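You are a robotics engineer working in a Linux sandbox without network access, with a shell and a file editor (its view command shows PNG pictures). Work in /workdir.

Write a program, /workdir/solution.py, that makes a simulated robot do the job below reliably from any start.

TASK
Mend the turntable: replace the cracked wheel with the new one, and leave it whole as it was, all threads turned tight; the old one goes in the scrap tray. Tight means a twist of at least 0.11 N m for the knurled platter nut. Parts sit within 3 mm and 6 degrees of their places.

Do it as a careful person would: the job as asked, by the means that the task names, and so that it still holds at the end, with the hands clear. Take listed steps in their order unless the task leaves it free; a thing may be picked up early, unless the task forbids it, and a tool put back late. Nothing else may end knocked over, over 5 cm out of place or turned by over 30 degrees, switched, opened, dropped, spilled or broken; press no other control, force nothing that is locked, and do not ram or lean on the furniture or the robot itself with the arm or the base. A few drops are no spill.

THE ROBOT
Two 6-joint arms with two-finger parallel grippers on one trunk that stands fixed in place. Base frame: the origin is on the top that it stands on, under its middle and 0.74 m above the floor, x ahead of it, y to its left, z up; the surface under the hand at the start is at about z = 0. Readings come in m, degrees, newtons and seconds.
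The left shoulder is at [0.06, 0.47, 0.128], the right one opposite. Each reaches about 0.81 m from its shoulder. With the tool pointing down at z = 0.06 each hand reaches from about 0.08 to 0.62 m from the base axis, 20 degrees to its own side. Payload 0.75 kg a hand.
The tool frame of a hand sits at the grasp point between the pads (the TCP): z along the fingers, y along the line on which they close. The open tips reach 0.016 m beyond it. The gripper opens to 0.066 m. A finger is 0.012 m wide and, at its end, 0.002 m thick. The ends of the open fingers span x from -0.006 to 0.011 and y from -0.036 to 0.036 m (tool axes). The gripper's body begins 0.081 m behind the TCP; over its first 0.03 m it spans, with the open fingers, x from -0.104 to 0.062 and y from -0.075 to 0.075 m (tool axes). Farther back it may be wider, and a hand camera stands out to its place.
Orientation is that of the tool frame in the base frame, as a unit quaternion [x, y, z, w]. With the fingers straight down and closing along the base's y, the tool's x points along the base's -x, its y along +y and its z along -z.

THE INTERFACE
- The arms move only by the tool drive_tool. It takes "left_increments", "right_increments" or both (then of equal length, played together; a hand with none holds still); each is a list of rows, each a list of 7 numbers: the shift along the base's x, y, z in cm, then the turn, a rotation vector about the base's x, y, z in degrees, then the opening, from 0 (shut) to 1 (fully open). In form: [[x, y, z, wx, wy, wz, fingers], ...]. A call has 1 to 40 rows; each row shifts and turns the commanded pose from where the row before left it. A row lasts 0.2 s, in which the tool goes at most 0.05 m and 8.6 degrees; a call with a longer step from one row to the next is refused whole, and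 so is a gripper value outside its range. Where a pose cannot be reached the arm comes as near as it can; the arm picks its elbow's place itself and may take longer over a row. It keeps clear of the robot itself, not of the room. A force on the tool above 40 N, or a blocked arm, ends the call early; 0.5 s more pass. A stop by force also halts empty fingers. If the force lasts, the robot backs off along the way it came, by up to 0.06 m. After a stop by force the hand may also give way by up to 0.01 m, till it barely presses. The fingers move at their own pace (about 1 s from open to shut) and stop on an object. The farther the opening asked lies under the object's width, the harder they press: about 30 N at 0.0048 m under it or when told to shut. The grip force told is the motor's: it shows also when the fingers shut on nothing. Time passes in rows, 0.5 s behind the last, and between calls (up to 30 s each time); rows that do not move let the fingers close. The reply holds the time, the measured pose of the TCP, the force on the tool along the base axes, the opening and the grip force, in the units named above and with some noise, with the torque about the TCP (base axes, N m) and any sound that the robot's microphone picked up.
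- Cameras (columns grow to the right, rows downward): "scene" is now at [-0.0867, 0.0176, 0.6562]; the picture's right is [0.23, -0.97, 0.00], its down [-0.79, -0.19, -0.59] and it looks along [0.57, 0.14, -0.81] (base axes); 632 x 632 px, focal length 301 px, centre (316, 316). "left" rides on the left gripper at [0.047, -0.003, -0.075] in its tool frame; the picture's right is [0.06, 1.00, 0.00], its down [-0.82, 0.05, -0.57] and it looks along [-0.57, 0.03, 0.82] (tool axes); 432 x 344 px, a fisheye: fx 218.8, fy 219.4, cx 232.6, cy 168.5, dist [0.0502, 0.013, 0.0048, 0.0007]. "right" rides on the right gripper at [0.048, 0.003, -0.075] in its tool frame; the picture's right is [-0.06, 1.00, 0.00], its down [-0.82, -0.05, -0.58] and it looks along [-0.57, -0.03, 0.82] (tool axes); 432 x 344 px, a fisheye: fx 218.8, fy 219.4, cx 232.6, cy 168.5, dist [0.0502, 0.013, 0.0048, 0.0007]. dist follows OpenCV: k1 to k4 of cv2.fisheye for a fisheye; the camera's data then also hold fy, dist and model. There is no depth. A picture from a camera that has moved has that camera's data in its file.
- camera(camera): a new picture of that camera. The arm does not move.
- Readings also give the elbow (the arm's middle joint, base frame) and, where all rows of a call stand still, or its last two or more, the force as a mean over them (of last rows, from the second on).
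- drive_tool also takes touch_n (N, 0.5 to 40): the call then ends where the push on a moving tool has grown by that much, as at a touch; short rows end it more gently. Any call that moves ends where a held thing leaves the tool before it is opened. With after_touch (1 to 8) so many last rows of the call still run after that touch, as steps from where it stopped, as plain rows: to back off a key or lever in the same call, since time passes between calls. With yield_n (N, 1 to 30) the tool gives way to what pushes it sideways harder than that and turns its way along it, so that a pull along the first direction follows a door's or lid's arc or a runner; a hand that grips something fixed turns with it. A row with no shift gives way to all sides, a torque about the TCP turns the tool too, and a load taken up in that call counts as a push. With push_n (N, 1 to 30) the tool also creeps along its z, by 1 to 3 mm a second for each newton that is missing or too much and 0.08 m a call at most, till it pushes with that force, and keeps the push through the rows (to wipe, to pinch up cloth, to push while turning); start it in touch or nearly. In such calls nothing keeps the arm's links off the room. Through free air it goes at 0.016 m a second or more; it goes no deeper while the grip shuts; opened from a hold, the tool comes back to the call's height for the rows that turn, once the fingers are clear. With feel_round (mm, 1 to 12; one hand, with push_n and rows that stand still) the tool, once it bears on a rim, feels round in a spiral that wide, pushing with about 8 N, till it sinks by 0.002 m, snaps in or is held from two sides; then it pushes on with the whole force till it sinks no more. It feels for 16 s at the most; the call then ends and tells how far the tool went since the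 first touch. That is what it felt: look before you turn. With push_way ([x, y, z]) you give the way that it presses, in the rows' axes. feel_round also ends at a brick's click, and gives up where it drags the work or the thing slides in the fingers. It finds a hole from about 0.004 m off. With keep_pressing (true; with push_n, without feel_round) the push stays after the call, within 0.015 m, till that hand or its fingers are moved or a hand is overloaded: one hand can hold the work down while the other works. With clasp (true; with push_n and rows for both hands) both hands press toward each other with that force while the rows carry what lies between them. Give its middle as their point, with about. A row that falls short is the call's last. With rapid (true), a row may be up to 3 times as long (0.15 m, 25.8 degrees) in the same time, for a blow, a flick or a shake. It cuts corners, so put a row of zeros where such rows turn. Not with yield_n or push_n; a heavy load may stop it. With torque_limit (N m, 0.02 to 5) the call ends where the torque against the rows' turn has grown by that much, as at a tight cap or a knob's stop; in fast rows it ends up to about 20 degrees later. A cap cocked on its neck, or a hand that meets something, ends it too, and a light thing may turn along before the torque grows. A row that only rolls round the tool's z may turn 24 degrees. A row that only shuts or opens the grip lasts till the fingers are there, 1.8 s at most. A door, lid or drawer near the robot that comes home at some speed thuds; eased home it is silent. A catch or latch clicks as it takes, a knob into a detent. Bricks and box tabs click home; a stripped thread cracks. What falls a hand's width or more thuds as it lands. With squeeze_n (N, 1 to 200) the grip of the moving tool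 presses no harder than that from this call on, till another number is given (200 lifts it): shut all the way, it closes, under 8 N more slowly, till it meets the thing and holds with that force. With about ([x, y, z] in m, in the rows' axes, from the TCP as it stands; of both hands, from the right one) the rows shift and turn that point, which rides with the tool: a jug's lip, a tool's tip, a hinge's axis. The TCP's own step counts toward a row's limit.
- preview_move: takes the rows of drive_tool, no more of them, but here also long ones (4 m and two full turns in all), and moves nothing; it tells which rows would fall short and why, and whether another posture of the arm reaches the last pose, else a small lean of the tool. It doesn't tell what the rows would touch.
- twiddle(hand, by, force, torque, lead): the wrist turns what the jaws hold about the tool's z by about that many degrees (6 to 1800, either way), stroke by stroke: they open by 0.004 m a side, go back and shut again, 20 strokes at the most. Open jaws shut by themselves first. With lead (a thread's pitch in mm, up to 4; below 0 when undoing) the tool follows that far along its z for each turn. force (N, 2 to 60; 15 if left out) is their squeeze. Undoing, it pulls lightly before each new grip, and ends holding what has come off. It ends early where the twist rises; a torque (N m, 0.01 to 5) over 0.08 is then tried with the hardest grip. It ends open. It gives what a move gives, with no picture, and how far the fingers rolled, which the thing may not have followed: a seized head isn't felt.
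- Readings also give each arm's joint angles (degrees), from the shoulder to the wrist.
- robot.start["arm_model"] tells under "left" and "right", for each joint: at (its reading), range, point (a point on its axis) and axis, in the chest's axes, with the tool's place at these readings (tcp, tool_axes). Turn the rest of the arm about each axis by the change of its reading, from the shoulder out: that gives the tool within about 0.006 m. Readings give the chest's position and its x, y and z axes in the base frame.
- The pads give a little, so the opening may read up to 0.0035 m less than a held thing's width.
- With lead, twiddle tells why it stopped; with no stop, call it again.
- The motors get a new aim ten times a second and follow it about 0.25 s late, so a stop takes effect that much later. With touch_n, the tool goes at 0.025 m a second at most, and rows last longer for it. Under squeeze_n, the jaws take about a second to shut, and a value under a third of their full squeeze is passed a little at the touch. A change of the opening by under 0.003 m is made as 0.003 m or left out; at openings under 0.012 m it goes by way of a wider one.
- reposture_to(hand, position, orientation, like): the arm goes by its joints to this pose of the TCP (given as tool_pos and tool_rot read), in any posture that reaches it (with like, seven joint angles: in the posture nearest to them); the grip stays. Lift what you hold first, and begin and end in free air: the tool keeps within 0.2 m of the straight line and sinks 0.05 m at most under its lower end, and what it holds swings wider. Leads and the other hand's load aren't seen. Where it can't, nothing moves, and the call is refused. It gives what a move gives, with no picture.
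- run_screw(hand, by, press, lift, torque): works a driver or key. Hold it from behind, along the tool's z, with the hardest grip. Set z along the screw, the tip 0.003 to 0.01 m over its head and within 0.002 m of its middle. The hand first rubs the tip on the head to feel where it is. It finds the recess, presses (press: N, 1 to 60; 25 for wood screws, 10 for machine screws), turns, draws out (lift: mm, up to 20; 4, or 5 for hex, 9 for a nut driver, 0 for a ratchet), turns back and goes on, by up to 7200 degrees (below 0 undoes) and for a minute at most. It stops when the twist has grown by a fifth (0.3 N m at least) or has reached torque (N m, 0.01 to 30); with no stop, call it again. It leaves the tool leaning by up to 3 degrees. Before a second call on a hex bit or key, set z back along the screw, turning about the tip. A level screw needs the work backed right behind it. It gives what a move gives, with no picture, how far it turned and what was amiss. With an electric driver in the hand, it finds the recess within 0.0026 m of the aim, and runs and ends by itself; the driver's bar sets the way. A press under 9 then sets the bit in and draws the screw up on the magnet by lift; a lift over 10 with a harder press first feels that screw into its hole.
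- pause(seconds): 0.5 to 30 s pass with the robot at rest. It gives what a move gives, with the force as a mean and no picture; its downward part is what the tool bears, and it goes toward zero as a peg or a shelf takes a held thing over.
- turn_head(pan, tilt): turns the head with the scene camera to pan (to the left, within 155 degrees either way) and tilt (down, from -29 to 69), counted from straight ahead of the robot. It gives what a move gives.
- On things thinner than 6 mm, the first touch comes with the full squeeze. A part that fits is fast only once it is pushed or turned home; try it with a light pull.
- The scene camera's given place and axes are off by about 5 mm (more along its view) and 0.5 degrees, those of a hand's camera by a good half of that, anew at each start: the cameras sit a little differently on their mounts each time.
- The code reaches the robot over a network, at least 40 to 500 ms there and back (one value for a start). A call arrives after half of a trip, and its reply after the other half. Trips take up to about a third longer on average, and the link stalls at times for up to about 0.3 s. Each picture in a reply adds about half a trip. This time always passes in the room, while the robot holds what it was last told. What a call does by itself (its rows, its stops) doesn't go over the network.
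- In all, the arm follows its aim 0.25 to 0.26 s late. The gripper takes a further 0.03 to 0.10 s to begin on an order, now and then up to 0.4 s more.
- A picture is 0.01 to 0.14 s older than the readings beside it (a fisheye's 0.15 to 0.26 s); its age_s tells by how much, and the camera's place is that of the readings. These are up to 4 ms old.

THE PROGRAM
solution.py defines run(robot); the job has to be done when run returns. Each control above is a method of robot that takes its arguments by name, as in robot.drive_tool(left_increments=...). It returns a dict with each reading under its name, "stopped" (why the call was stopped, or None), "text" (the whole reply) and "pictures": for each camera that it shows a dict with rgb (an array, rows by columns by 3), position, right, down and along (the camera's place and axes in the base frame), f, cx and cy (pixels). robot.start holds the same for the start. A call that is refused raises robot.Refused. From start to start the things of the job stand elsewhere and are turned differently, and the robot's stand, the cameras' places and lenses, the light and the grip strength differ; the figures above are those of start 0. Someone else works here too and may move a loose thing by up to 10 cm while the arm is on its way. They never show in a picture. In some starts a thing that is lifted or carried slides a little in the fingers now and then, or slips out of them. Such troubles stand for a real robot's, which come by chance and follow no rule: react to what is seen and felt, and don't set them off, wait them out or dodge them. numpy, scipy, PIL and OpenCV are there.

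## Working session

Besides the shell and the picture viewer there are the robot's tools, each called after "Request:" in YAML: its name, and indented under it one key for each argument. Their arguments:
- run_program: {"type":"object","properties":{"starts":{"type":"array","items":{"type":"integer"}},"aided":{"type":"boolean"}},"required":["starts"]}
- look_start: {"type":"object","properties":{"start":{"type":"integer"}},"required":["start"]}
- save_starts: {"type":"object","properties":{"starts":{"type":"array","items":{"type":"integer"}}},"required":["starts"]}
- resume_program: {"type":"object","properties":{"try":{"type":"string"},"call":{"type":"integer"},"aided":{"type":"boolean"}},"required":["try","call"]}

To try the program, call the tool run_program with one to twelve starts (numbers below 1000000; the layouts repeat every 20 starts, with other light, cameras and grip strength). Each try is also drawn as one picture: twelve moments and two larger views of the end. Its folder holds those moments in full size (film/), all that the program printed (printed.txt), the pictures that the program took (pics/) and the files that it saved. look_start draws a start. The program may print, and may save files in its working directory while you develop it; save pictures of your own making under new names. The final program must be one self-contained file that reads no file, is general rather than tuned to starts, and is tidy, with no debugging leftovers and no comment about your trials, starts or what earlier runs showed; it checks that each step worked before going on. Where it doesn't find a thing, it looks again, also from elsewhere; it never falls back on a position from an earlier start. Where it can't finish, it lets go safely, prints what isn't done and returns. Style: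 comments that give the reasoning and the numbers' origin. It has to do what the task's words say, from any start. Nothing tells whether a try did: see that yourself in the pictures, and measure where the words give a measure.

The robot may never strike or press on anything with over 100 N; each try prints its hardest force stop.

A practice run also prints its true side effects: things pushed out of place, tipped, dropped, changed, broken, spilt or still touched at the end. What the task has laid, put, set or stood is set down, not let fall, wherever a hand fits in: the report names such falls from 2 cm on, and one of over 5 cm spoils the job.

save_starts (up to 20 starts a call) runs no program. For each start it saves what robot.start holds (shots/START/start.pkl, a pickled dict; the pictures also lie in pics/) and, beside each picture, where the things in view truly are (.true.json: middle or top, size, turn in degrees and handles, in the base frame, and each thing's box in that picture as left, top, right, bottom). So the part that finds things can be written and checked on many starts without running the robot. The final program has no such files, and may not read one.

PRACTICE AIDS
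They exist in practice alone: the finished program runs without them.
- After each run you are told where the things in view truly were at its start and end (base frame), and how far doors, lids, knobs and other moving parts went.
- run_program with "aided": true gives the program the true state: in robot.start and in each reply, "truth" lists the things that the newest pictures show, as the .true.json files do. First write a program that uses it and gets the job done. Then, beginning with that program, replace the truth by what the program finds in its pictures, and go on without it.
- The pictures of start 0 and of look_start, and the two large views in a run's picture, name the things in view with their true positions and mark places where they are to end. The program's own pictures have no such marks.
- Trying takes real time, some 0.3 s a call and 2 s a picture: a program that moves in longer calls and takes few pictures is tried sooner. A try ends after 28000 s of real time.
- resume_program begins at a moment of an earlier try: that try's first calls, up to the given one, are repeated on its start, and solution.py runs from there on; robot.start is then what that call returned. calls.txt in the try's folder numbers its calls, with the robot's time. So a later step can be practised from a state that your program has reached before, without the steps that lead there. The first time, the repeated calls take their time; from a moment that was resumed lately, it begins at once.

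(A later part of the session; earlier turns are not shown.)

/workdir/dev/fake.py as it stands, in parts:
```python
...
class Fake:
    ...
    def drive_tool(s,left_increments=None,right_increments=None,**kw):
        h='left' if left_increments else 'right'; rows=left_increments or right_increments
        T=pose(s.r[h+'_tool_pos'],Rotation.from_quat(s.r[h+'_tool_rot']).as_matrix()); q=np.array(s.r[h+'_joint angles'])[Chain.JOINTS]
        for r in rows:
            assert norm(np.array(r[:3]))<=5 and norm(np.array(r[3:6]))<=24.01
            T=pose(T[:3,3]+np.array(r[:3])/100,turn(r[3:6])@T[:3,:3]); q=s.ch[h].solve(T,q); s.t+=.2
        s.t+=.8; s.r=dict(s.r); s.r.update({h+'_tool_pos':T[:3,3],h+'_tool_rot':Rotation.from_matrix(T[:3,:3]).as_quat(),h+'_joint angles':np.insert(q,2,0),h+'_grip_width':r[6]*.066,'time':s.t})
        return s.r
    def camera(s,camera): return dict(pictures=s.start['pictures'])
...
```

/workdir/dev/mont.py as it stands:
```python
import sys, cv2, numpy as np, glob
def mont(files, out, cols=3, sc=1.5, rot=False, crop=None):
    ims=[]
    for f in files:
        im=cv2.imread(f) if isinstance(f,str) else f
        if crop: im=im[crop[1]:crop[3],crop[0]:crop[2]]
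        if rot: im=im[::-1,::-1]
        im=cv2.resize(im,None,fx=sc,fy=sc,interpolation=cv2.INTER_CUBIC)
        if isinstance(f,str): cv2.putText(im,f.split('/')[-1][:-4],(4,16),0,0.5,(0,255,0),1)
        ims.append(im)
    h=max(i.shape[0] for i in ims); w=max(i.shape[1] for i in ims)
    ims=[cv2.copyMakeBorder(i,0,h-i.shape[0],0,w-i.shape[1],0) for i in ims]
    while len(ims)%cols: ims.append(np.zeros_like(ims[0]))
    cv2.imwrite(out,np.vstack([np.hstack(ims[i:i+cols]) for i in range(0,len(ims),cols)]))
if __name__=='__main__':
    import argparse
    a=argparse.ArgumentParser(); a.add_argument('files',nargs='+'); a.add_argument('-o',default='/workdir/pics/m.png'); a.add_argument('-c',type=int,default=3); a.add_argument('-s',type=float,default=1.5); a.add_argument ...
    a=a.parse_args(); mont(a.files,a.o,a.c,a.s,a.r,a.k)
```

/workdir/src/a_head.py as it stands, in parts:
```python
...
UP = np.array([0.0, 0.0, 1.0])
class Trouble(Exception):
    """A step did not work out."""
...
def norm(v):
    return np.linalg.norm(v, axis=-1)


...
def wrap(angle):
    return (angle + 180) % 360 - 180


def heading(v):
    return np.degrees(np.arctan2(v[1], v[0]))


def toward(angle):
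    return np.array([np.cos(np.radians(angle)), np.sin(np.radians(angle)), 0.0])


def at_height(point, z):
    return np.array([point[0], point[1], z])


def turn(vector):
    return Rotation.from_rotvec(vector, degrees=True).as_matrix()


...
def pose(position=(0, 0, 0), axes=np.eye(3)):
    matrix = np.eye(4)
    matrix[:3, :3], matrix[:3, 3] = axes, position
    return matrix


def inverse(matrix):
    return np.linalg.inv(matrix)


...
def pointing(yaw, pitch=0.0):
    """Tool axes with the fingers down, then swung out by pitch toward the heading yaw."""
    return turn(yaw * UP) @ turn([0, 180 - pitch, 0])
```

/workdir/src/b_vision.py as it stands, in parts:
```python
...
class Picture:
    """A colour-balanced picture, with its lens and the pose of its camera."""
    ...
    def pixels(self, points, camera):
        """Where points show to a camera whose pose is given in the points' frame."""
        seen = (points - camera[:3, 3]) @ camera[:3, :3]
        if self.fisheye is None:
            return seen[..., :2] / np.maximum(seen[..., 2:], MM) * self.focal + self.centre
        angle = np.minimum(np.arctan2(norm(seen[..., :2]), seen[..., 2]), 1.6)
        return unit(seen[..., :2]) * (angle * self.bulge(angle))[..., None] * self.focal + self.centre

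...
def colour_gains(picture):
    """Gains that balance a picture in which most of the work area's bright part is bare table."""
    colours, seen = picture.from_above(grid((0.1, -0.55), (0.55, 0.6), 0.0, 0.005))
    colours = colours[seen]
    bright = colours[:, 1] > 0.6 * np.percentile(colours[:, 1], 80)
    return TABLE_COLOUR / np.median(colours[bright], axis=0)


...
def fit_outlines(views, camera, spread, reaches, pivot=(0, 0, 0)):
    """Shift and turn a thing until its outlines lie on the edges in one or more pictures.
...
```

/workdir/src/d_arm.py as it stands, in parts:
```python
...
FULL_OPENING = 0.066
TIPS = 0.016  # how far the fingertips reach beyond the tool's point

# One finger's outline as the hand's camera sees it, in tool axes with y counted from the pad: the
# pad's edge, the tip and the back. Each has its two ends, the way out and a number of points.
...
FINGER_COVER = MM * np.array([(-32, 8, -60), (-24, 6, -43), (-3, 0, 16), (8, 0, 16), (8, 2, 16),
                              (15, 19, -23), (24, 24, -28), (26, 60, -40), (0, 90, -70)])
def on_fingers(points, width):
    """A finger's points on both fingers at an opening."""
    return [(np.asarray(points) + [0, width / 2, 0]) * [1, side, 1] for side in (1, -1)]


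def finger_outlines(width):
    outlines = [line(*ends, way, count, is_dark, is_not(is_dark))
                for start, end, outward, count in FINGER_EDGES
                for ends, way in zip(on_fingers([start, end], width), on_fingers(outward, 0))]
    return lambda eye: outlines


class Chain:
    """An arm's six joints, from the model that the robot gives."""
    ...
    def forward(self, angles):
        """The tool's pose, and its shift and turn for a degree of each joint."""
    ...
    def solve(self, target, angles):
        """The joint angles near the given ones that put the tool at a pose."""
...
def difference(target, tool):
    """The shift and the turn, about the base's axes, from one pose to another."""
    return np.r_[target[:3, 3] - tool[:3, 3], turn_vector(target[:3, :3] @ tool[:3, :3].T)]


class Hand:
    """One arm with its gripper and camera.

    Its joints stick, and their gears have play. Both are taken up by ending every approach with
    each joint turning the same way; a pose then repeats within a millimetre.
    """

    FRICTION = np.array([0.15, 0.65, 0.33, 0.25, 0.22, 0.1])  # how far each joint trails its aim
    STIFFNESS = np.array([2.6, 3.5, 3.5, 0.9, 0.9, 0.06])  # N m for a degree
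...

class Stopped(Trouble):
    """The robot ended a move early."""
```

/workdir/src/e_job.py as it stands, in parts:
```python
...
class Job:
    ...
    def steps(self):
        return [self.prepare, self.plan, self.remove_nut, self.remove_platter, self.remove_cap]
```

Request:
run_program:
  starts: [5,0]
  aided: true

```text
start 5: the program ran to its end; ended at 56 s after 36 calls; force stops 0; side effects: none; picture: runs/009_start5/film.png
truly, at the start (base frame, m): turntable case middle [0.26, 0.121, 0.057], turned -85.0 degrees; new wheel middle [0.261, -0.193, 0.004], turned -26.0 degrees; platter middle [0.257, 0.147, 0.084], turned -85.0 degrees; knurled platter nut middle [0.257, 0.147, 0.113], turned -85.0 degrees; scrap tray top [0.431, -0.101, 0.004], turned -90.0 degrees; scrap tray middle [0.431, -0.101, 0.011], turned -90.0 degrees; service leaflet middle [0.651, 0.155, 0.133], turned -82.0 degrees
truly, at the end (base frame, m): turntable case middle [0.26, 0.121, 0.057], turned -85.0 degrees; new wheel middle [0.261, -0.193, 0.004], turned -26.0 degrees; platter middle [0.257, 0.147, 0.084], turned -85.0 degrees; knurled platter nut middle [0.257, 0.147, 0.113], turned -85.0 degrees; scrap tray top [0.431, -0.101, 0.004], turned -90.0 degrees; scrap tray middle [0.431, -0.101, 0.011], turned -90.0 degrees; service leaflet middle [0.651, 0.155, 0.133], turned -82.0 degrees
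02] z=173.6 
roll 120       t=33.3 q=[48.33  1.92 98.45  0.06 80.66  0.62] aim-q=[ 0.02 -0.83 -0.46 -0.07  0.31 -0.32] tq=[ 0.09 -0.26 -2.1   0.11 -1.18 -0.  ] z=172.4 
touch          t=34.2 q=[48.27  1.94 98.42  0.17 80.61  0.39] aim-q=[-0.  0. -0.  0.  0. -0.] tq=[ 0.01 -0.06 -0.46  0.02 -0.26  0.01] z=172.4 stopped in row 2 (left hand): the force on the tool changed by as much as was asked; th
zero           t=35.5 q=[48.27  1.94 98.42  0.17 80.61  0.39] aim-q=[-0.  0. -0.  0.  0. -0.] tq=[-0.01 -0.4  -1.34  0.04 -0.68 -0.01] z=172.4 
down           t=37.0 q=[ 48.26   2.49 102.85   0.14  75.02   0.52] aim-q=[ 0.01  0.73 -0.14  0.03  0.03 -0.15] tq=[ 0.12 -0.8  -1.19  0.1  -0.22 -0.01] z=146.3 
up             t=38.7 q=[48.27  2.3  99.37  0.13 80.33  0.4 ] aim-q=[-0.   -0.37 -0.95  0.04  0.29 -0.01] tq=[-0.08  1.38  1.1  -0.01 -0.17  0.01] z=165.3 
tilt+          t=40.1 q=[48.3   4.12 95.86  0.1  85.3   0.29] aim-q=[-0.16  0.57 -0.75  0.3   0.11 -0.04] tq=[ 0.1   0.56  2.3   0.02  1.12 -0.01] z=172.3 
tilt-          t=41.5 q=[48.32  2.58 98.13  0.03 81.09  0.21] aim-q=[-0.05 -0.64  0.29  0.14 -0.47  0.18] tq=[ 0.22  0.18 -2.15  0.17 -1.43 -0.  ] z=169.9 
down           t=43.1 q=[ 48.28   2.56 101.06   0.01  77.29   0.22] aim-q=[-0.01  0.17  0.28  0.16 -0.39  0.17] tq=[-0.1  -0.72 -1.24  0.   -0.31 -0.  ] z=154.9 
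roll 120       t=45.1 q=[  47.85    3.    101.01    0.92   78.37 -120.47] aim-q=[ 0.44 -0.29  0.37 -0.79 -1.55  0.87] tq=[ 0.    0.7   2.38 -0.08  1.1   0.03] z=152.6 
roll -240      t=48.1 q=[ 48.66   3.13 100.84  -0.43  78.5  120.56] aim-q=[-0.4  -0.42  0.54  0.65 -1.67 -0.21] tq=[-0.13  0.34  2.22 -0.01  1.17  0.02] z=152.6 
roll 120       t=50.1 q=[ 48.51   3.27 101.17  -0.06  77.14   0.42] aim-q=[-0.24 -0.53  0.17  0.23 -0.24 -0.03] tq=[ 0.29 -0.02 -2.27  0.14 -1.43  0.  ] z=149.9 
pause          t=51.7 q=[ 48.48   3.29 101.16  -0.06  77.13   0.39] aim-q=[-0.21 -0.56  0.19  0.23 -0.23 -0.01] tq=[ 0.32 -0.68 -2.6   0.12 -1.28  0.01] z=149.8 
zero           t=52.9 q=[ 48.47   3.28 101.17  -0.07  77.13   0.38] aim-q=[-0.2  -0.55  0.17  0.23 -0.23 -0.  ] tq=[ 0.   -0.04 -2.26 -0.07 -1.42 -0.04] z=149.8 
head           t=54.0 q=[ 48.47   3.28 101.17  -0.07  77.13   0.38] aim-q=[-0.2  -0.55  0.17  0.23 -0.23 -0.  ] tq=[ 0.47 -0.29 -2.3   0.22 -1.26  0.01] z=149.8 
zero           t=55.2 q=[ 48.47   3.28 101.17  -0.07  77.13   0.38] aim-q=[-0.2  -0.55  0.17  0.23 -0.23 -0.  ] tq=[-0.02 -0.27 -2.74 -0.08 -1.59 -0.02] z=149.8 
FAILED KeyError('time')

start 0: the program ran to its end; ended at 64 s after 36 calls; force stops 0; side effects: none; picture: runs/009_start0/film.png
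truly, at the start (base frame, m): turntable case middle [0.259, 0.189, 0.057], turned -43.0 degrees; new wheel middle [0.234, -0.153, 0.004], turned 145.0 degrees; platter middle [0.24, 0.206, 0.084], turned -43.0 degrees; knurled platter nut middle [0.24, 0.206, 0.113], turned -43.0 degrees; scrap tray top [0.419, -0.113, 0.004], turned -56.0 degrees; scrap tray middle [0.419, -0.113, 0.011], turned -56.0 degrees; service leaflet middle [0.666, 0.122, 0.133], turned -104.0 degrees
truly, at the end (base frame, m): turntable case middle [0.259, 0.189, 0.057], turned -43.0 degrees; new wheel middle [0.234, -0.153, 0.004], turned 145.0 degrees; platter middle [0.24, 0.206, 0.084], turned -43.0 degrees; knurled platter nut middle [0.24, 0.206, 0.113], turned -43.0 degrees; scrap tray top [0.419, -0.113, 0.004], turned -56.0 degrees; scrap tray middle [0.419, -0.113, 0.011], turned -56.0 degrees; service leaflet middle [0.666, 0.122, 0.133], turned -104.0 degrees
21 -0.95 -0.01] z=172.8 
roll 120       t=37.2 q=[48.42  2.01 98.21  0.06 81.07  0.57] aim-q=[-0.   -0.96 -0.23 -0.06 -0.05 -0.2 ] tq=[-0.14  0.26 -0.06  0.01 -0.25  0.04] z=172.8 
touch          t=38.4 q=[48.41  1.97 98.26  0.06 81.06  0.56] aim-q=[-0.  0.  0.  0. -0. -0.] tq=[-0.12 -0.28 -0.8  -0.03 -0.15 -0.  ] z=172.8 stopped in row 2 (left hand): the force on the tool changed by as much as was asked; th
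zero           t=39.8 q=[48.41  1.97 98.26  0.06 81.06  0.56] aim-q=[-0.  0.  0.  0. -0. -0.] tq=[-0.02 -0.21 -1.08  0.06 -0.41  0.02] z=172.8 
down           t=41.7 q=[ 48.42   2.38 102.74   0.04  75.3    0.57] aim-q=[-0.01  0.85 -0.17  0.02  0.19 -0.02] tq=[-0.18 -0.81 -1.01 -0.02 -0.03  0.05] z=147.3 
up             t=43.5 q=[48.42  2.47 98.93  0.03 80.65  0.58] aim-q=[-0.02 -0.51 -0.67  0.03  0.41 -0.02] tq=[-0.05  1.48  1.16  0.06 -0.23  0.03] z=166.2 
tilt+          t=45.1 q=[48.46  4.18 95.51  0.17 85.71  0.55] aim-q=[-0.18  0.54 -0.55  0.13  0.14 -0.15] tq=[0.16 0.65 2.55 0.05 1.2  0.  ] z=173.5 
tilt-          t=46.8 q=[48.4   2.48 98.13  0.2  80.99  0.42] aim-q=[ 0.01 -0.52  0.13 -0.14  0.07  0.14] tq=[-0.09 -0.19 -2.47  0.01 -1.4   0.01] z=170.2 
down           t=48.6 q=[ 48.42   2.33 101.34   0.19  77.06   0.43] aim-q=[-0.01  0.42 -0.15 -0.13  0.29  0.12] tq=[-0.04 -0.53 -1.61  0.04 -0.64  0.02] z=154.7 
roll 120       t=50.8 q=[  47.78    3.15  100.65    1.24   78.94 -120.13] aim-q=[ 0.64 -0.44  0.58 -1.22 -1.67  0.7 ] tq=[0.06 0.31 1.62 0.08 0.9  0.02] z=153.2 
roll -240      t=54.0 q=[ 48.88   3.23 100.73  -1.04  78.8  120.83] aim-q=[-0.49 -0.51  0.5   1.14 -1.54 -0.31] tq=[ 0.11  0.22  1.53  0.03  0.75 -0.  ] z=152.3 
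roll 120       t=56.3 q=[ 48.61   3.17 101.15  -0.16  77.32   0.55] aim-q=[-0.2  -0.42  0.05  0.22  0.02 -0.  ] tq=[ 0.22 -0.32 -2.23  0.07 -1.29 -0.01] z=150.4 
pause          t=58.1 q=[ 48.61   3.17 101.15  -0.16  77.32   0.55] aim-q=[-0.2  -0.42  0.05  0.22  0.02 -0.  ] tq=[ 0.19  0.24 -1.91  0.03 -1.37 -0.04] z=150.4 
zero           t=59.5 q=[ 48.61   3.17 101.15  -0.16  77.32   0.55] aim-q=[-0.2  -0.42  0.05  0.22  0.02 -0.  ] tq=[ 0.32  0.04 -2.26  0.1  -1.53 -0.01] z=150.4 
head           t=61.2 q=[ 48.61   3.17 101.15  -0.16  77.32   0.55] aim-q=[-0.2  -0.42  0.05  0.22  0.02 -0.  ] tq=[ 0.26 -0.09 -1.97  0.09 -1.25  0.  ] z=150.4 
zero           t=62.6 q=[ 48.61   3.17 101.15  -0.16  77.32   0.55] aim-q=[-0.2  -0.42  0.05  0.22  0.02 -0.  ] tq=[-0.29  0.04 -1.92 -0.19 -1.27 -0.01] z=150.4 
FAILED KeyError('time')
```

```bash
cd /workdir && cut -c1-200 runs/009_start5/printed.txt | head -24; cut -c1-200 runs/009_start0/printed.txt | head -24
```

```text
start          t=0.0 q=[ 49.05  -1.68  80.34   0.17 102.09  48.8 ] aim-q=[ 0.  0. -0. -0.  0.  0.] tq=[-0.14  0.1   0.23 -0.12  0.11 -0.02] z=289.1 
zero           t=1.2 q=[ 49.1   -1.63  80.29   0.09 102.19  48.84] aim-q=[-0.06 -0.05  0.05  0.08 -0.09 -0.04] tq=[-0.11 -0.06  0.95 -0.05  0.59  0.01] z=289.1 
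down           t=2.8 q=[49.16 -1.7  86.63  0.13 96.56 48.89] aim-q=[-0.11 -0.84  0.51  0.03 -0.4  -0.11] tq=[-0.02 -0.3  -2.46 -0.01 -1.41 -0.01] z=256.7 
up             t=4.5 q=[ 49.17  -1.82  80.82   0.1  102.    48.79] aim-q=[-0.12  0.14 -0.47  0.06  0.09  0.  ] tq=[-0.18  0.6   2.09 -0.06  0.95  0.01] z=287.5 
tilt+          t=5.9 q=[ 49.14   0.86  77.48   0.32 106.8   48.83] aim-q=[-0.27  0.36 -0.47  0.15 -0.04 -0.11] tq=[-0.21  0.35  2.12 -0.15  1.11  0.05] z=289.0 
tilt-          t=7.3 q=[ 49.09  -0.81  79.79   0.29 102.34  48.87] aim-q=[-0.05 -0.87  0.56 -0.12 -0.24 -0.07] tq=[ 0.03  0.25 -2.01  0.07 -1.53  0.01] z=286.7 
down           t=8.9 q=[49.11 -1.37 84.28  0.21 98.49 48.86] aim-q=[-0.07 -0.95  0.68 -0.05 -0.37 -0.07] tq=[-0.29  0.25 -2.13 -0.1  -1.49  0.03] z=266.9 
roll 120       t=11.0 q=[ 48.71  -1.46  84.32   0.63  99.62 -71.5 ] aim-q=[ 0.36 -0.87  0.65 -0.55 -1.53  0.3 ] tq=[0.3  0.73 1.79 0.11 0.64 0.02] z=267.4 
roll -240      t=14.0 q=[ 49.41  -1.55  84.19  -0.51  99.68 168.97] aim-q=[-0.36 -0.8   0.81  0.65 -1.65 -0.18] tq=[-0.21  0.62  2.31 -0.17  1.13 -0.02] z=268.6 
roll 120       t=16.0 q=[49.18 -1.61 84.63  0.11 98.14 49.15] aim-q=[-0.14 -0.72  0.33  0.05 -0.02 -0.36] tq=[-0.18 -0.51 -2.64 -0.13 -1.41  0.03] z=266.5 
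reposture      t=17.4 q=[48.43  0.86 94.69  0.08 84.96  0.73] aim-q=[-0.08 -0.24  0.03 -0.09 -0.25 -0.43] tq=[ 0.3  -0.64 -0.8   0.17 -0.08 -0.02] z=198.6 
['time: 17.4', 'left_tool_pos: [0.2991, 0.1998, 0.1986]']
zero           t=18.6 q=[48.45  0.82 94.94  0.03 84.64  0.6 ] aim-q=[-0.09 -0.21 -0.23 -0.04  0.08 -0.29] tq=[ 0.34 -0.5  -1.05  0.2  -0.33  0.02] z=197.5 
down           t=20.2 q=[48.33  1.51 99.57  0.14 79.28  0.45] aim-q=[ 0.03 -0.1  -0.03 -0.14 -0.18 -0.15] tq=[ 0.02 -0.93 -1.18  0.04 -0.15  0.  ] z=169.2 
up             t=21.8 q=[48.37  1.46 95.87  0.14 84.41  0.4 ] aim-q=[-0.01 -0.85 -1.16 -0.14  0.31 -0.1 ] tq=[ 0.06  1.    1.39  0.07  0.27 -0.01] z=188.7 
tilt+          t=23.2 q=[48.35  3.51 92.53  0.16 89.09  0.34] aim-q=[-0.12 -0.11 -1.16  0.07  0.42 -0.18] tq=[-0.31  0.55  2.46 -0.21  1.27  0.01] z=193.5 
tilt-          t=24.6 q=[48.36  2.02 94.75 -0.06 84.81  0.42] aim-q=[-0.01 -1.41 -0.04  0.06 -0.09 -0.11] tq=[-0.1  -0.05 -2.27  0.03 -1.39  0.04] z=190.9 
down           t=26.2 q=[48.36  1.97 97.9  -0.05 81.2   0.41] aim-q=[-0.01 -0.88  0.09  0.04 -0.23 -0.11] tq=[-0.08 -0.4  -1.77 -0.01 -0.85  0.02] z=174.9 
roll 120       t=28.2 q=[  48.35    1.88   98.24    0.03   80.74 -119.31] aim-q=[ 0.02 -0.83 -0.21 -0.07  0.14 -0.37] tq=[ 0.4  -0.45 -1.68  0.16 -0.82  0.01] z=173.7 
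roll -240      t=31.2 q=[ 48.33   1.94  98.19   0.04  81.   119.97] aim-q=[ 0.01 -0.88 -0.17  0.   -0.1   0.31] tq=[-0.1  -0.06 -0.76 -0.03 -0.48  0.02] z=173.6 
roll 120       t=33.3 q=[48.33  1.92 98.45  0.06 80.66  0.62] aim-q=[ 0.02 -0.83 -0.46 -0.07  0.31 -0.32] tq=[ 0.09 -0.26 -2.1   0.11 -1.18 -0.  ] z=172.4 
touch          t=34.2 q=[48.27  1.94 98.42  0.17 80.61  0.39] aim-q=[-0.  0. -0.  0.  0. -0.] tq=[ 0.01 -0.06 -0.46  0.02 -0.26  0.01] z=172.4 stopped in row 2 (left hand): the force on the tool chang
zero           t=35.5 q=[48.27  1.94 98.42  0.17 80.61  0.39] aim-q=[-0.  0. -0.  0.  0. -0.] tq=[-0.01 -0.4  -1.34  0.04 -0.68 -0.01] z=172.4 
down           t=37.0 q=[ 48.26   2.49 102.85   0.14  75.02   0.52] aim-q=[ 0.01  0.73 -0.14  0.03  0.03 -0.15] tq=[ 0.12 -0.8  -1.19  0.1  -0.22 -0.01] z=146.3 
start          t=0.0 q=[30.89 -8.49 95.91 -0.08 93.36 30.73] aim-q=[-0.  0. -0.  0.  0. -0.] tq=[0.08 0.23 0.31 0.02 0.08 0.01] z=247.3 
zero           t=1.3 q=[30.89 -8.49 95.91 -0.08 93.36 30.73] aim-q=[-0.  0. -0.  0.  0. -0.] tq=[-0.35 -0.36  0.12 -0.24  0.11  0.02] z=247.3 
down           t=3.1 q=[ 30.92  -8.46 100.96  -0.13  88.18  30.76] aim-q=[-0.02 -0.    0.66  0.06 -0.55 -0.02] tq=[ 0.04 -0.61 -1.32 -0.02 -0.24 -0.03] z=220.7 
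up             t=5.0 q=[30.79 -8.47 96.25  0.   93.35 30.63] aim-q=[ 0.11 -0.03 -0.34 -0.08  0.01  0.11] tq=[-0.09  0.09  1.69 -0.06  0.82  0.  ] z=245.4 
tilt+          t=6.6 q=[31.41 -6.02 93.42 -1.07 97.47 31.27] aim-q=[ 0.11  0.22 -0.26  0.    0.07  0.  ] tq=[-0.16  0.47  2.22 -0.11  0.96 -0.  ] z=247.2 
tilt-          t=8.3 q=[31.11 -7.61 95.38 -0.27 93.79 31.05] aim-q=[-0.22 -0.89  0.52  0.19 -0.42 -0.32] tq=[ 0.11 -0.09 -2.05  0.01 -1.07  0.  ] z=245.2 
down           t=10.1 q=[31.08 -7.72 99.08 -0.33 90.11 31.04] aim-q=[-0.18 -0.82  0.7   0.25 -0.57 -0.3 ] tq=[-0.01 -0.05 -2.29 -0.12 -1.28 -0.01] z=226.5 
roll 120       t=12.3 q=[ 30.49  -7.86  99.33   0.56  90.72 -89.56] aim-q=[ 0.44 -0.71  0.47 -0.71 -1.22  0.33] tq=[-0.2   0.26  0.54 -0.18  0.38  0.01] z=226.0 
roll -240      t=15.6 q=[ 31.38  -7.94  99.55  -0.84  90.55 151.44] aim-q=[-0.49 -0.64  0.26  0.76 -1.1  -0.71] tq=[-0.21  0.33  1.2  -0.06  0.45 -0.  ] z=225.3 
roll 120       t=17.9 q=[31.06 -7.97 99.59 -0.01 89.92 30.9 ] aim-q=[-0.16 -0.57  0.19 -0.06 -0.39 -0.16] tq=[ 0.22 -0.01 -1.04  0.07 -0.53  0.  ] z=225.2 
reposture      t=19.3 q=[48.28  0.61 95.75  0.11 85.03  0.58] aim-q=[ 0.14 -0.03 -1.05 -0.11 -0.26 -0.21] tq=[ 0.07  0.38  1.88 -0.02  1.28  0.01] z=194.4 
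['time: 19.3', 'left_tool_pos: [0.297, 0.2041, 0.1944]']
zero           t=20.7 q=[48.22  0.92 95.37  0.16 84.95  0.26] aim-q=[ 0.2  -0.34 -0.67 -0.16 -0.17  0.11] tq=[-0.36  0.71  2.31 -0.23  1.13  0.  ] z=194.4 
down           t=22.5 q=[48.26  1.52 99.61  0.14 79.5   0.29] aim-q=[ 0.15 -0.15 -0.08 -0.13 -0.35  0.08] tq=[-0.09 -1.01 -1.2  -0.1  -0.03 -0.02] z=168.7 
up             t=24.4 q=[48.3   1.56 95.75  0.19 84.56  0.33] aim-q=[ 0.12 -0.98 -1.04 -0.19  0.21  0.04] tq=[-0.18  1.27  0.84 -0.02 -0.39 -0.01] z=188.5 
tilt+          t=26.0 q=[48.41  3.33 92.49  0.13 89.21  0.51] aim-q=[-0.13  0.04 -1.12  0.12  0.34 -0.29] tq=[-0.15  0.51  2.4  -0.15  1.14  0.04] z=194.6 
tilt-          t=27.6 q=[48.35  2.05 94.59  0.24 85.31  0.38] aim-q=[ 0.07 -1.48  0.11 -0.24 -0.54 -0.01] tq=[-0.14 -0.15 -2.46 -0.02 -1.42  0.01] z=191.3 
down           t=29.5 q=[48.43  1.99 97.97  0.17 81.29  0.45] aim-q=[-0.01 -0.94  0.02 -0.16 -0.27 -0.08] tq=[-0.34 -0.3  -1.76 -0.17 -0.89 -0.01] z=174.2 
roll 120       t=31.7 q=[  48.4     1.94   98.08   -0.17   81.14 -119.44] aim-q=[ 0.03 -0.93 -0.05  0.13 -0.19 -0.17] tq=[-0.44 -0.13 -1.1  -0.25 -0.56  0.03] z=173.9 
roll -240      t=34.9 q=[ 48.42   1.99  98.24   0.04  80.91 120.13] aim-q=[-0.02 -0.97 -0.21 -0.    0.03  0.21] tq=[-0.33  0.16 -1.3  -0.21 -0.95 -0.01] z=172.8 
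roll 120       t=37.2 q=[48.42  2.01 98.21  0.06 81.07  0.57] aim-q=[-0.   -0.96 -0.23 -0.06 -0.05 -0.2 ] tq=[-0.14  0.26 -0.06  0.01 -0.25  0.04] z=172.8 
touch          t=38.4 q=[48.41  1.97 98.26  0.06 81.06  0.56] aim-q=[-0.  0.  0.  0. -0. -0.] tq=[-0.12 -0.28 -0.8  -0.03 -0.15 -0.  ] z=172.8 stopped in row 2 (left hand): the force on the tool chang
zero           t=39.8 q=[48.41  1.97 98.26  0.06 81.06  0.56] aim-q=[-0.  0.  0.  0. -0. -0.] tq=[-0.02 -0.21 -1.08  0.06 -0.41  0.02] z=172.8 
down           t=41.7 q=[ 48.42   2.38 102.74   0.04  75.3    0.57] aim-q=[-0.01  0.85 -0.17  0.02  0.19 -0.02] tq=[-0.18 -0.81 -1.01 -0.02 -0.03  0.05] z=147.3 
```

```bash
cd /workdir
python3 - <<'EOF'
import re
s=open('src/d_arm.py').read()
a=s.index('class Hand:')
s=s[:a]+'''class Stopped(Trouble):
    """The robot ended a move early."""


class Hand:
    """One arm with its gripper and camera.

    Its joints stick, and their gears have play. Both are taken up by ending every approach with
    each joint turning the same way; a pose then repeats within a millimetre.
    """

    FRICTION = np.array([0.15, 0.6, 0.35, 0.25, 0.22, 0.1])  # how far each joint trails its aim
    STIFFNESS = np.array([2.6, 3.5, 3.5, 0.9, 0.9, 0.06])  # N m for a degree
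    # The ways that shoulder, elbow and wrist turn as the tool sinks; the two joints that swing it
    # sideways work against each other.
    INWARD = np.array([1, 1, 1, -1, -1, 0])
    LEAD = 1.8  # degrees of run-up, more than the gears' play
    STRETCH = 0.585  # shoulder to wrist, with the elbow still bent by 30 degrees
    WRIST = 0.200  # wrist to tool

    def __init__(self, robot, side):
        self.robot, self.side = robot, side
        self.chain = Chain(robot.start["arm_model"][side], np.array(robot.start["chest position"]))
        self.shoulder = self.chain.points[1]
        # True joint angles less the readings: about a degree at shoulder and elbow, more at the wrist.
        self.offsets = np.zeros(6)
        self.doubt = np.diag(np.square([0.01, 0.5, 0.5, 2.5, 2.0, 0.01]))
        self.shift = np.zeros(3)  # the error in position that the offsets left at the last look
        self.way = np.ones(6)  # the way each joint last turned
        self.opening, self.lean = 1.0, 0.0
        self.gains = self.mount = None
        self.held = self.hold = None  # the part in the fingers, and its pose in the tool's frame
        self.read(robot.start)
        self.aim = self.as_read  # the robot's commanded pose
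        self.yaw = heading(-self.tool[:3, 0])
        self.settle()

    def read(self, reply):
        self.reply = reply
        self.width = reply[self.side + "_grip_width"]
        self.force = np.array(reply[self.side + "_force"])
        self.torque = np.array(reply[self.side + "_torque"])
        self.as_read = pose(reply[self.side + "_tool_pos"],
                            Rotation.from_quat(reply[self.side + "_tool_rot"]).as_matrix())
        # The tool's pose is read more finely than the joint angles are.
        self.angles = self.chain.solve(self.as_read, np.array(reply[self.side + "_joint angles"])[Chain.JOINTS])

    def settle(self):
        """Take the arm's place as its goal: what the aim lies beyond that and the friction is sag."""
        self.goal = self.angles
        self.sag = self.chain.solve(self.aim, self.angles) - self.angles - self.way * self.FRICTION

    def tool_at(self, angles):
        return pose(self.shift) @ self.chain.forward(angles + self.offsets)[0]

    def angles_for(self, tool, near):
        return self.chain.solve(pose(-self.shift) @ tool, near + self.offsets) - self.offsets

    @property
    def tool(self):
        """Where the tool truly is, as far as that is known."""
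        return self.tool_at(self.angles)

    @property
    def position(self):
        return self.tool[:3, 3]

    @property
    def roll(self):
        """The wrist's angle, anticlockwise from above."""
        return self.angles[5] * np.sign(self.chain.forward(self.angles)[1][5, 5])

    def azimuth(self, position):
        return heading(position - self.shoulder)

    def lean_for(self, position):
        """How far the fingers must swing out, away from the shoulder, to reach a position."""
        out = position - self.shoulder
        for lean in np.arange(0, 60, 0.25):
            back = self.WRIST * np.array([np.sin(np.radians(lean)), -np.cos(np.radians(lean))])
            if norm([norm(out[:2]), out[2]] - back) <= self.STRETCH:
                return lean
        return 90.0

    def stance(self, position, yaw, lean=0.0):
        swing = max(lean, self.lean_for(position)) * np.cross(toward(self.azimuth(position)), UP)
        return pose(position, turn(swing) @ pointing(yaw))

    # ---- seeing

    def calibrate(self):
        """Find the camera's true place on the hand from the outlines of the fingers."""
        views = []
        for width in (0.026, 0.046, FULL_OPENING):
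            self.open(width)
            data = self.robot.camera(camera=self.side)["pictures"][self.side]
            self.gains = colour_gains(Picture(data))
            views.append((Picture(data, self.gains), finger_outlines(self.width)))
        given = inverse(self.as_read) @ views[-1][0].camera
        fit = fit_outlines(views, given, (0.003,) * 3 + (0.4,) * 3, (28, 14, 8, 4, 2, 2), given[:3, 3])
        if fit.share < 0.5:
            raise Trouble(f"the {self.side} camera does not show the fingers clearly")
        self.mount = fit.camera

    def look(self):
        picture = Picture(self.robot.camera(camera=self.side)["pictures"][self.side], self.gains)
        picture.camera = self.tool @ self.mount
        for corners in on_fingers(FINGER_COVER, self.width):
            border = np.linspace(corners, np.roll(corners, -1, axis=0), 6, axis=1).reshape(-1, 3)
            border = [np.round(picture.pixels(border, self.mount)).astype(np.int32)]
            cv2.fillPoly(picture.clear, border, 0)
            cv2.polylines(picture.clear, border, True, 0, 3)
        return picture

    def learn(self, seen):
        """Correct the joint offsets by the tool's height and tilt as seen against a level thing.

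        It is a Kalman step; gear play leaves 2 mm and 0.3 degrees that offsets cannot explain.
        """
        tool, rates = self.chain.forward(self.angles + self.offsets)
        tilt = np.degrees(np.cross(tool[:3, :3] @ seen[2, :3], UP))
        miss, rates = np.r_[seen[2, 3] - tool[2, 3], tilt[:2]], rates[2:5]
        self.doubt = self.doubt + np.diag(np.square([0, 0.03, 0.03, 0.15, 0.15, 0]))
        noise = np.diag(np.square([0.002, 0.3, 0.3]))
        gain = self.doubt @ rates.T @ np.linalg.inv(rates @ self.doubt @ rates.T + noise)
        self.offsets = self.offsets + gain @ miss
        self.doubt = self.doubt - gain @ rates @ self.doubt

    # ---- moving

    def play(self, rows, **options):
        """Send rows of shifts and turns, and keep track of the aim. Returns why it stopped, or None."""
        for first in range(0, len(rows), 40):
            batch = np.array(rows[first:first + 40], float)
            increments = [[*row, self.opening] for row in (batch * [100, 100, 100, 1, 1, 1]).tolist()]
            self.read(self.robot.drive_tool(**{self.side + "_increments": increments}, **options))
            if self.reply["stopped"]:
                self.aim = self.as_read
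                self.settle()
                return self.reply["stopped"]
            for row in batch:
                self.aim = pose(self.aim[:3, 3] + row[:3], turn(row[3:]) @ self.aim[:3, :3])
        return None

    def anchor(self):
        """Make the aim exactly known: at the start and after a stop it is so only within a degree."""
        self.read(self.robot.reposture_to(hand=self.side, position=self.aim[:3, 3].tolist(),
                                          orientation=Rotation.from_matrix(self.aim[:3, :3]).as_quat().tolist(),
                                          like=self.reply[self.side + "_joint angles"]))
        self.settle()

    def drive(self, path, still=1, touching=False):
        """Run through joint angles, one row each, aiming ahead of each joint by its friction.

        In free air what the arm falls short by is sag. When touching, it is the strain that
        presses, and the next move starts by taking it off.
        """
        aim, rows = self.aim, []
        for angles in path:
            ahead = (angles - self.goal) * self.way
            self.way = np.where(ahead < -0.25, -self.way, self.way)
            self.goal = np.where((ahead > 0) | (ahead < -0.25), angles, self.goal)
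            before, aim = aim, self.chain.forward(self.goal + self.way * self.FRICTION + self.sag)[0]
            step = difference(aim, before)
            count = int(max(norm(step[:3]) / 0.048, norm(step[3:]) / 8.4)) + 1
            rows += [step / count] * count
        stopped = self.play(rows + [STILL] * still)
        if stopped:
            raise Stopped(stopped)
        if not touching:
            self.settle()

    def path(self, *stops, speed=0.15):
        """Joint angles along straight lines through stops of position, yaw and lean, eased at each."""
        angles, path = self.goal, []
        here = self.tool_at(angles)[:3, 3]
        roll, lean = wrap(self.yaw - self.azimuth(here)), self.lean
        for position, self.yaw, self.lean in stops:
            # The wrist's roll is counted from the arm's own heading, so it never passes its end stops.
            new_roll = wrap(self.yaw - self.azimuth(position))
            swing = abs(new_roll - roll) + abs(self.lean - lean) + abs(wrap(self.azimuth(position) - self.azimuth(here)))
            count = int(1.5 * max(norm(position - here) / (0.2 * speed), swing / 8)) + 2
            for t in np.linspace(0, 1, count + 1)[1:]:
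                t = t * t * (3 - 2 * t)
                point = here + t * (position - here)
                yaw = self.azimuth(point) + roll + t * (new_roll - roll)
                angles = self.angles_for(self.stance(point, yaw, lean + t * (self.lean - lean)), angles)
                path.append(angles)
            here, roll, lean = position, new_roll, self.lean
        return path

    def go(self, *stops, speed=0.15):
        self.drive(self.path(*stops, speed=speed))

    def rise(self, height, speed=0.05):
        self.go((self.position + height * UP, self.yaw, self.lean), speed=speed)

    def arrive(self, *stops, speed=0.15):
        """Go through stops, to the last by a run-up from 2 cm above, which takes up friction and play."""
        position, yaw, lean = stops[-1]
        path = self.path(*stops[:-1], (position + 0.02 * UP, yaw, lean), speed=speed)
        angles = self.angles_for(self.stance(position, yaw, lean), path[-1])
        # It stops a little short, so that what is left can be done without turning a joint back.
        self.drive(path + [angles - self.INWARD * short for short in (self.LEAD + 0.4, 1.3, 0.7, 0.4)])
        self.creep(position)

    def step_toward(self, position):
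        """The joint angles that come nearest to a position without turning any joint back."""
        wanted = self.angles_for(self.stance(position, self.yaw, self.lean), self.goal) - self.goal
        # A millimetre sideways counts as much as 2 mm of height or 2.5 degrees of tilt.
        rates = self.chain.forward(self.goal)[1][:5] * np.array([1000, 1000, 500, 0.4, 0.4])[:, None]
        return self.goal + self.INWARD * nnls(rates * self.INWARD, rates @ wanted)[0]

    def creep(self, position, within=0.0012):
        """Make the last small or downward way to a position, by the readings, at 3 cm a second."""
        for _ in range(5):
            miss, angles = position - self.position, self.step_toward(position)
            if (norm(miss[:2]) < within and miss[2] > -0.001) or abs(angles - self.goal).max() < 0.04:
                return
            self.drive(np.linspace(self.goal, angles, int(norm(miss) / 0.006) + 2)[1:], touching=True)
            if self.force[2] > 12:  # friction alone reads up to 6 N
                raise Trouble(f"the {self.side} hand has met something on its way down")
            self.settle()

    def press(self, position, force=5.0, step=0.002):
        """Sink toward a position in steps. Returns whether something pushed back with that force."""
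        free = np.clip(self.force[2], 0, 5)  # the friction shows as a push from below
        for z in np.arange(self.tool_at(self.goal)[2, 3] - step, position[2] - step, -step):
            if self.lean:
                angles = self.angles_for(self.stance(at_height(position, z), self.yaw, self.lean), self.goal)
            else:
                angles = self.step_toward(at_height(position, z))
            self.drive([angles], touching=True)
            if self.force[2] - free > force:
                return True
        self.settle()
        return False

    def pull(self, height, force):
        """Rise in steps of 2 mm. Returns whether it got that far before something held it with that force."""
        start = self.position
        for z in np.arange(0.002, height + 0.03, 0.002):
            self.drive([self.angles_for(self.stance(start + z * UP, self.yaw), self.goal)], touching=True)
            if self.position[2] > start[2] + height:
                self.settle()
                return True
            if -self.force[2] > force + 5:  # going up, the friction reads as 5 N
                break
        return False

    def bear_down(self, force):
        """Press straight down till the reading shows a force, each joint giving its share of the torque."""
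        for _ in range(6):
            missing = force - self.force[2]
            if missing < 1.5:
                return
            torques = np.degrees(self.chain.forward(self.angles)[1][2]) * -min(0.8 * missing, 12)
            self.drive(np.linspace(self.goal, self.goal + torques / self.STIFFNESS, 4)[1:], still=2, touching=True)

    def relax(self):
        """Take the strain off: the aim goes to the middle of each joint's friction."""
        aim = self.chain.forward(self.angles + self.sag)[0]
        self.play([difference(aim, self.aim) / 3] * 3)
        self.goal = self.angles

    def roll_to(self, angle, step=24.0, **options):
        """Turn the wrist alone: about the aim's own axis no other joint moves."""
        by = angle - self.roll
        count = int(abs(by) / step) + 1
        stopped = self.play([np.r_[0, 0, 0, -self.aim[:3, 2] * by / count]] * count, **options)
        self.goal = np.r_[self.goal[:5], self.angles[5]]
        self.yaw = heading(-self.tool[:3, 0])
        return stopped

    def open(self, width, **options):
        self.opening = float(min(width / FULL_OPENING, 1.0))
        self.play([STILL], **options)
'''
s=s.replace("TIPS = 0.016  # how far the fingertips reach beyond the tool's point\n","TIPS = 0.016  # how far the fingertips reach beyond the tool's point\nSTILL = np.zeros(6)\n")
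open('src/d_arm.py','w').write(s)
EOF
python3 dev/mont.py runs/004_start0/pics/*left.png runs/005_start0/pics/*left.png -c 6 -s 0.55; ls runs/004_start0/pics runs/005_start0/pics | grep png | tr '\n' ' '
```

```text
037_left.png 041_left.png 043_left.png 045_left.png 047_left.png 049_left.png 051_left.png 053_left.png 056_left.png 062_left.png 066_left.png 069_left.png 071_left.png 072_scene.png 074_left.png 076_left.png 078_left.png 081_left.png 087_left.png 091_left.png 092_scene.png 095_left.png 097_left.png 099_left.png 104_left.png 108_left.png 111_left.png 114_left.png 117_left.png 120_left.png 123_left.png 127_left.png 128_right.png 132_left.png 136_left.png 139_left.png 146_left.png 150_left.png 152_left.png 155_left.png 158_left.png 161_left.png 164_left.png 165_right.png 170_left.png 174_left.png 177_left.png 181_left.png 183_left.png 185_left.png 187_left.png 190_left.png 192_left.png 194_left.png 196_left.png 198_scene.png 
```

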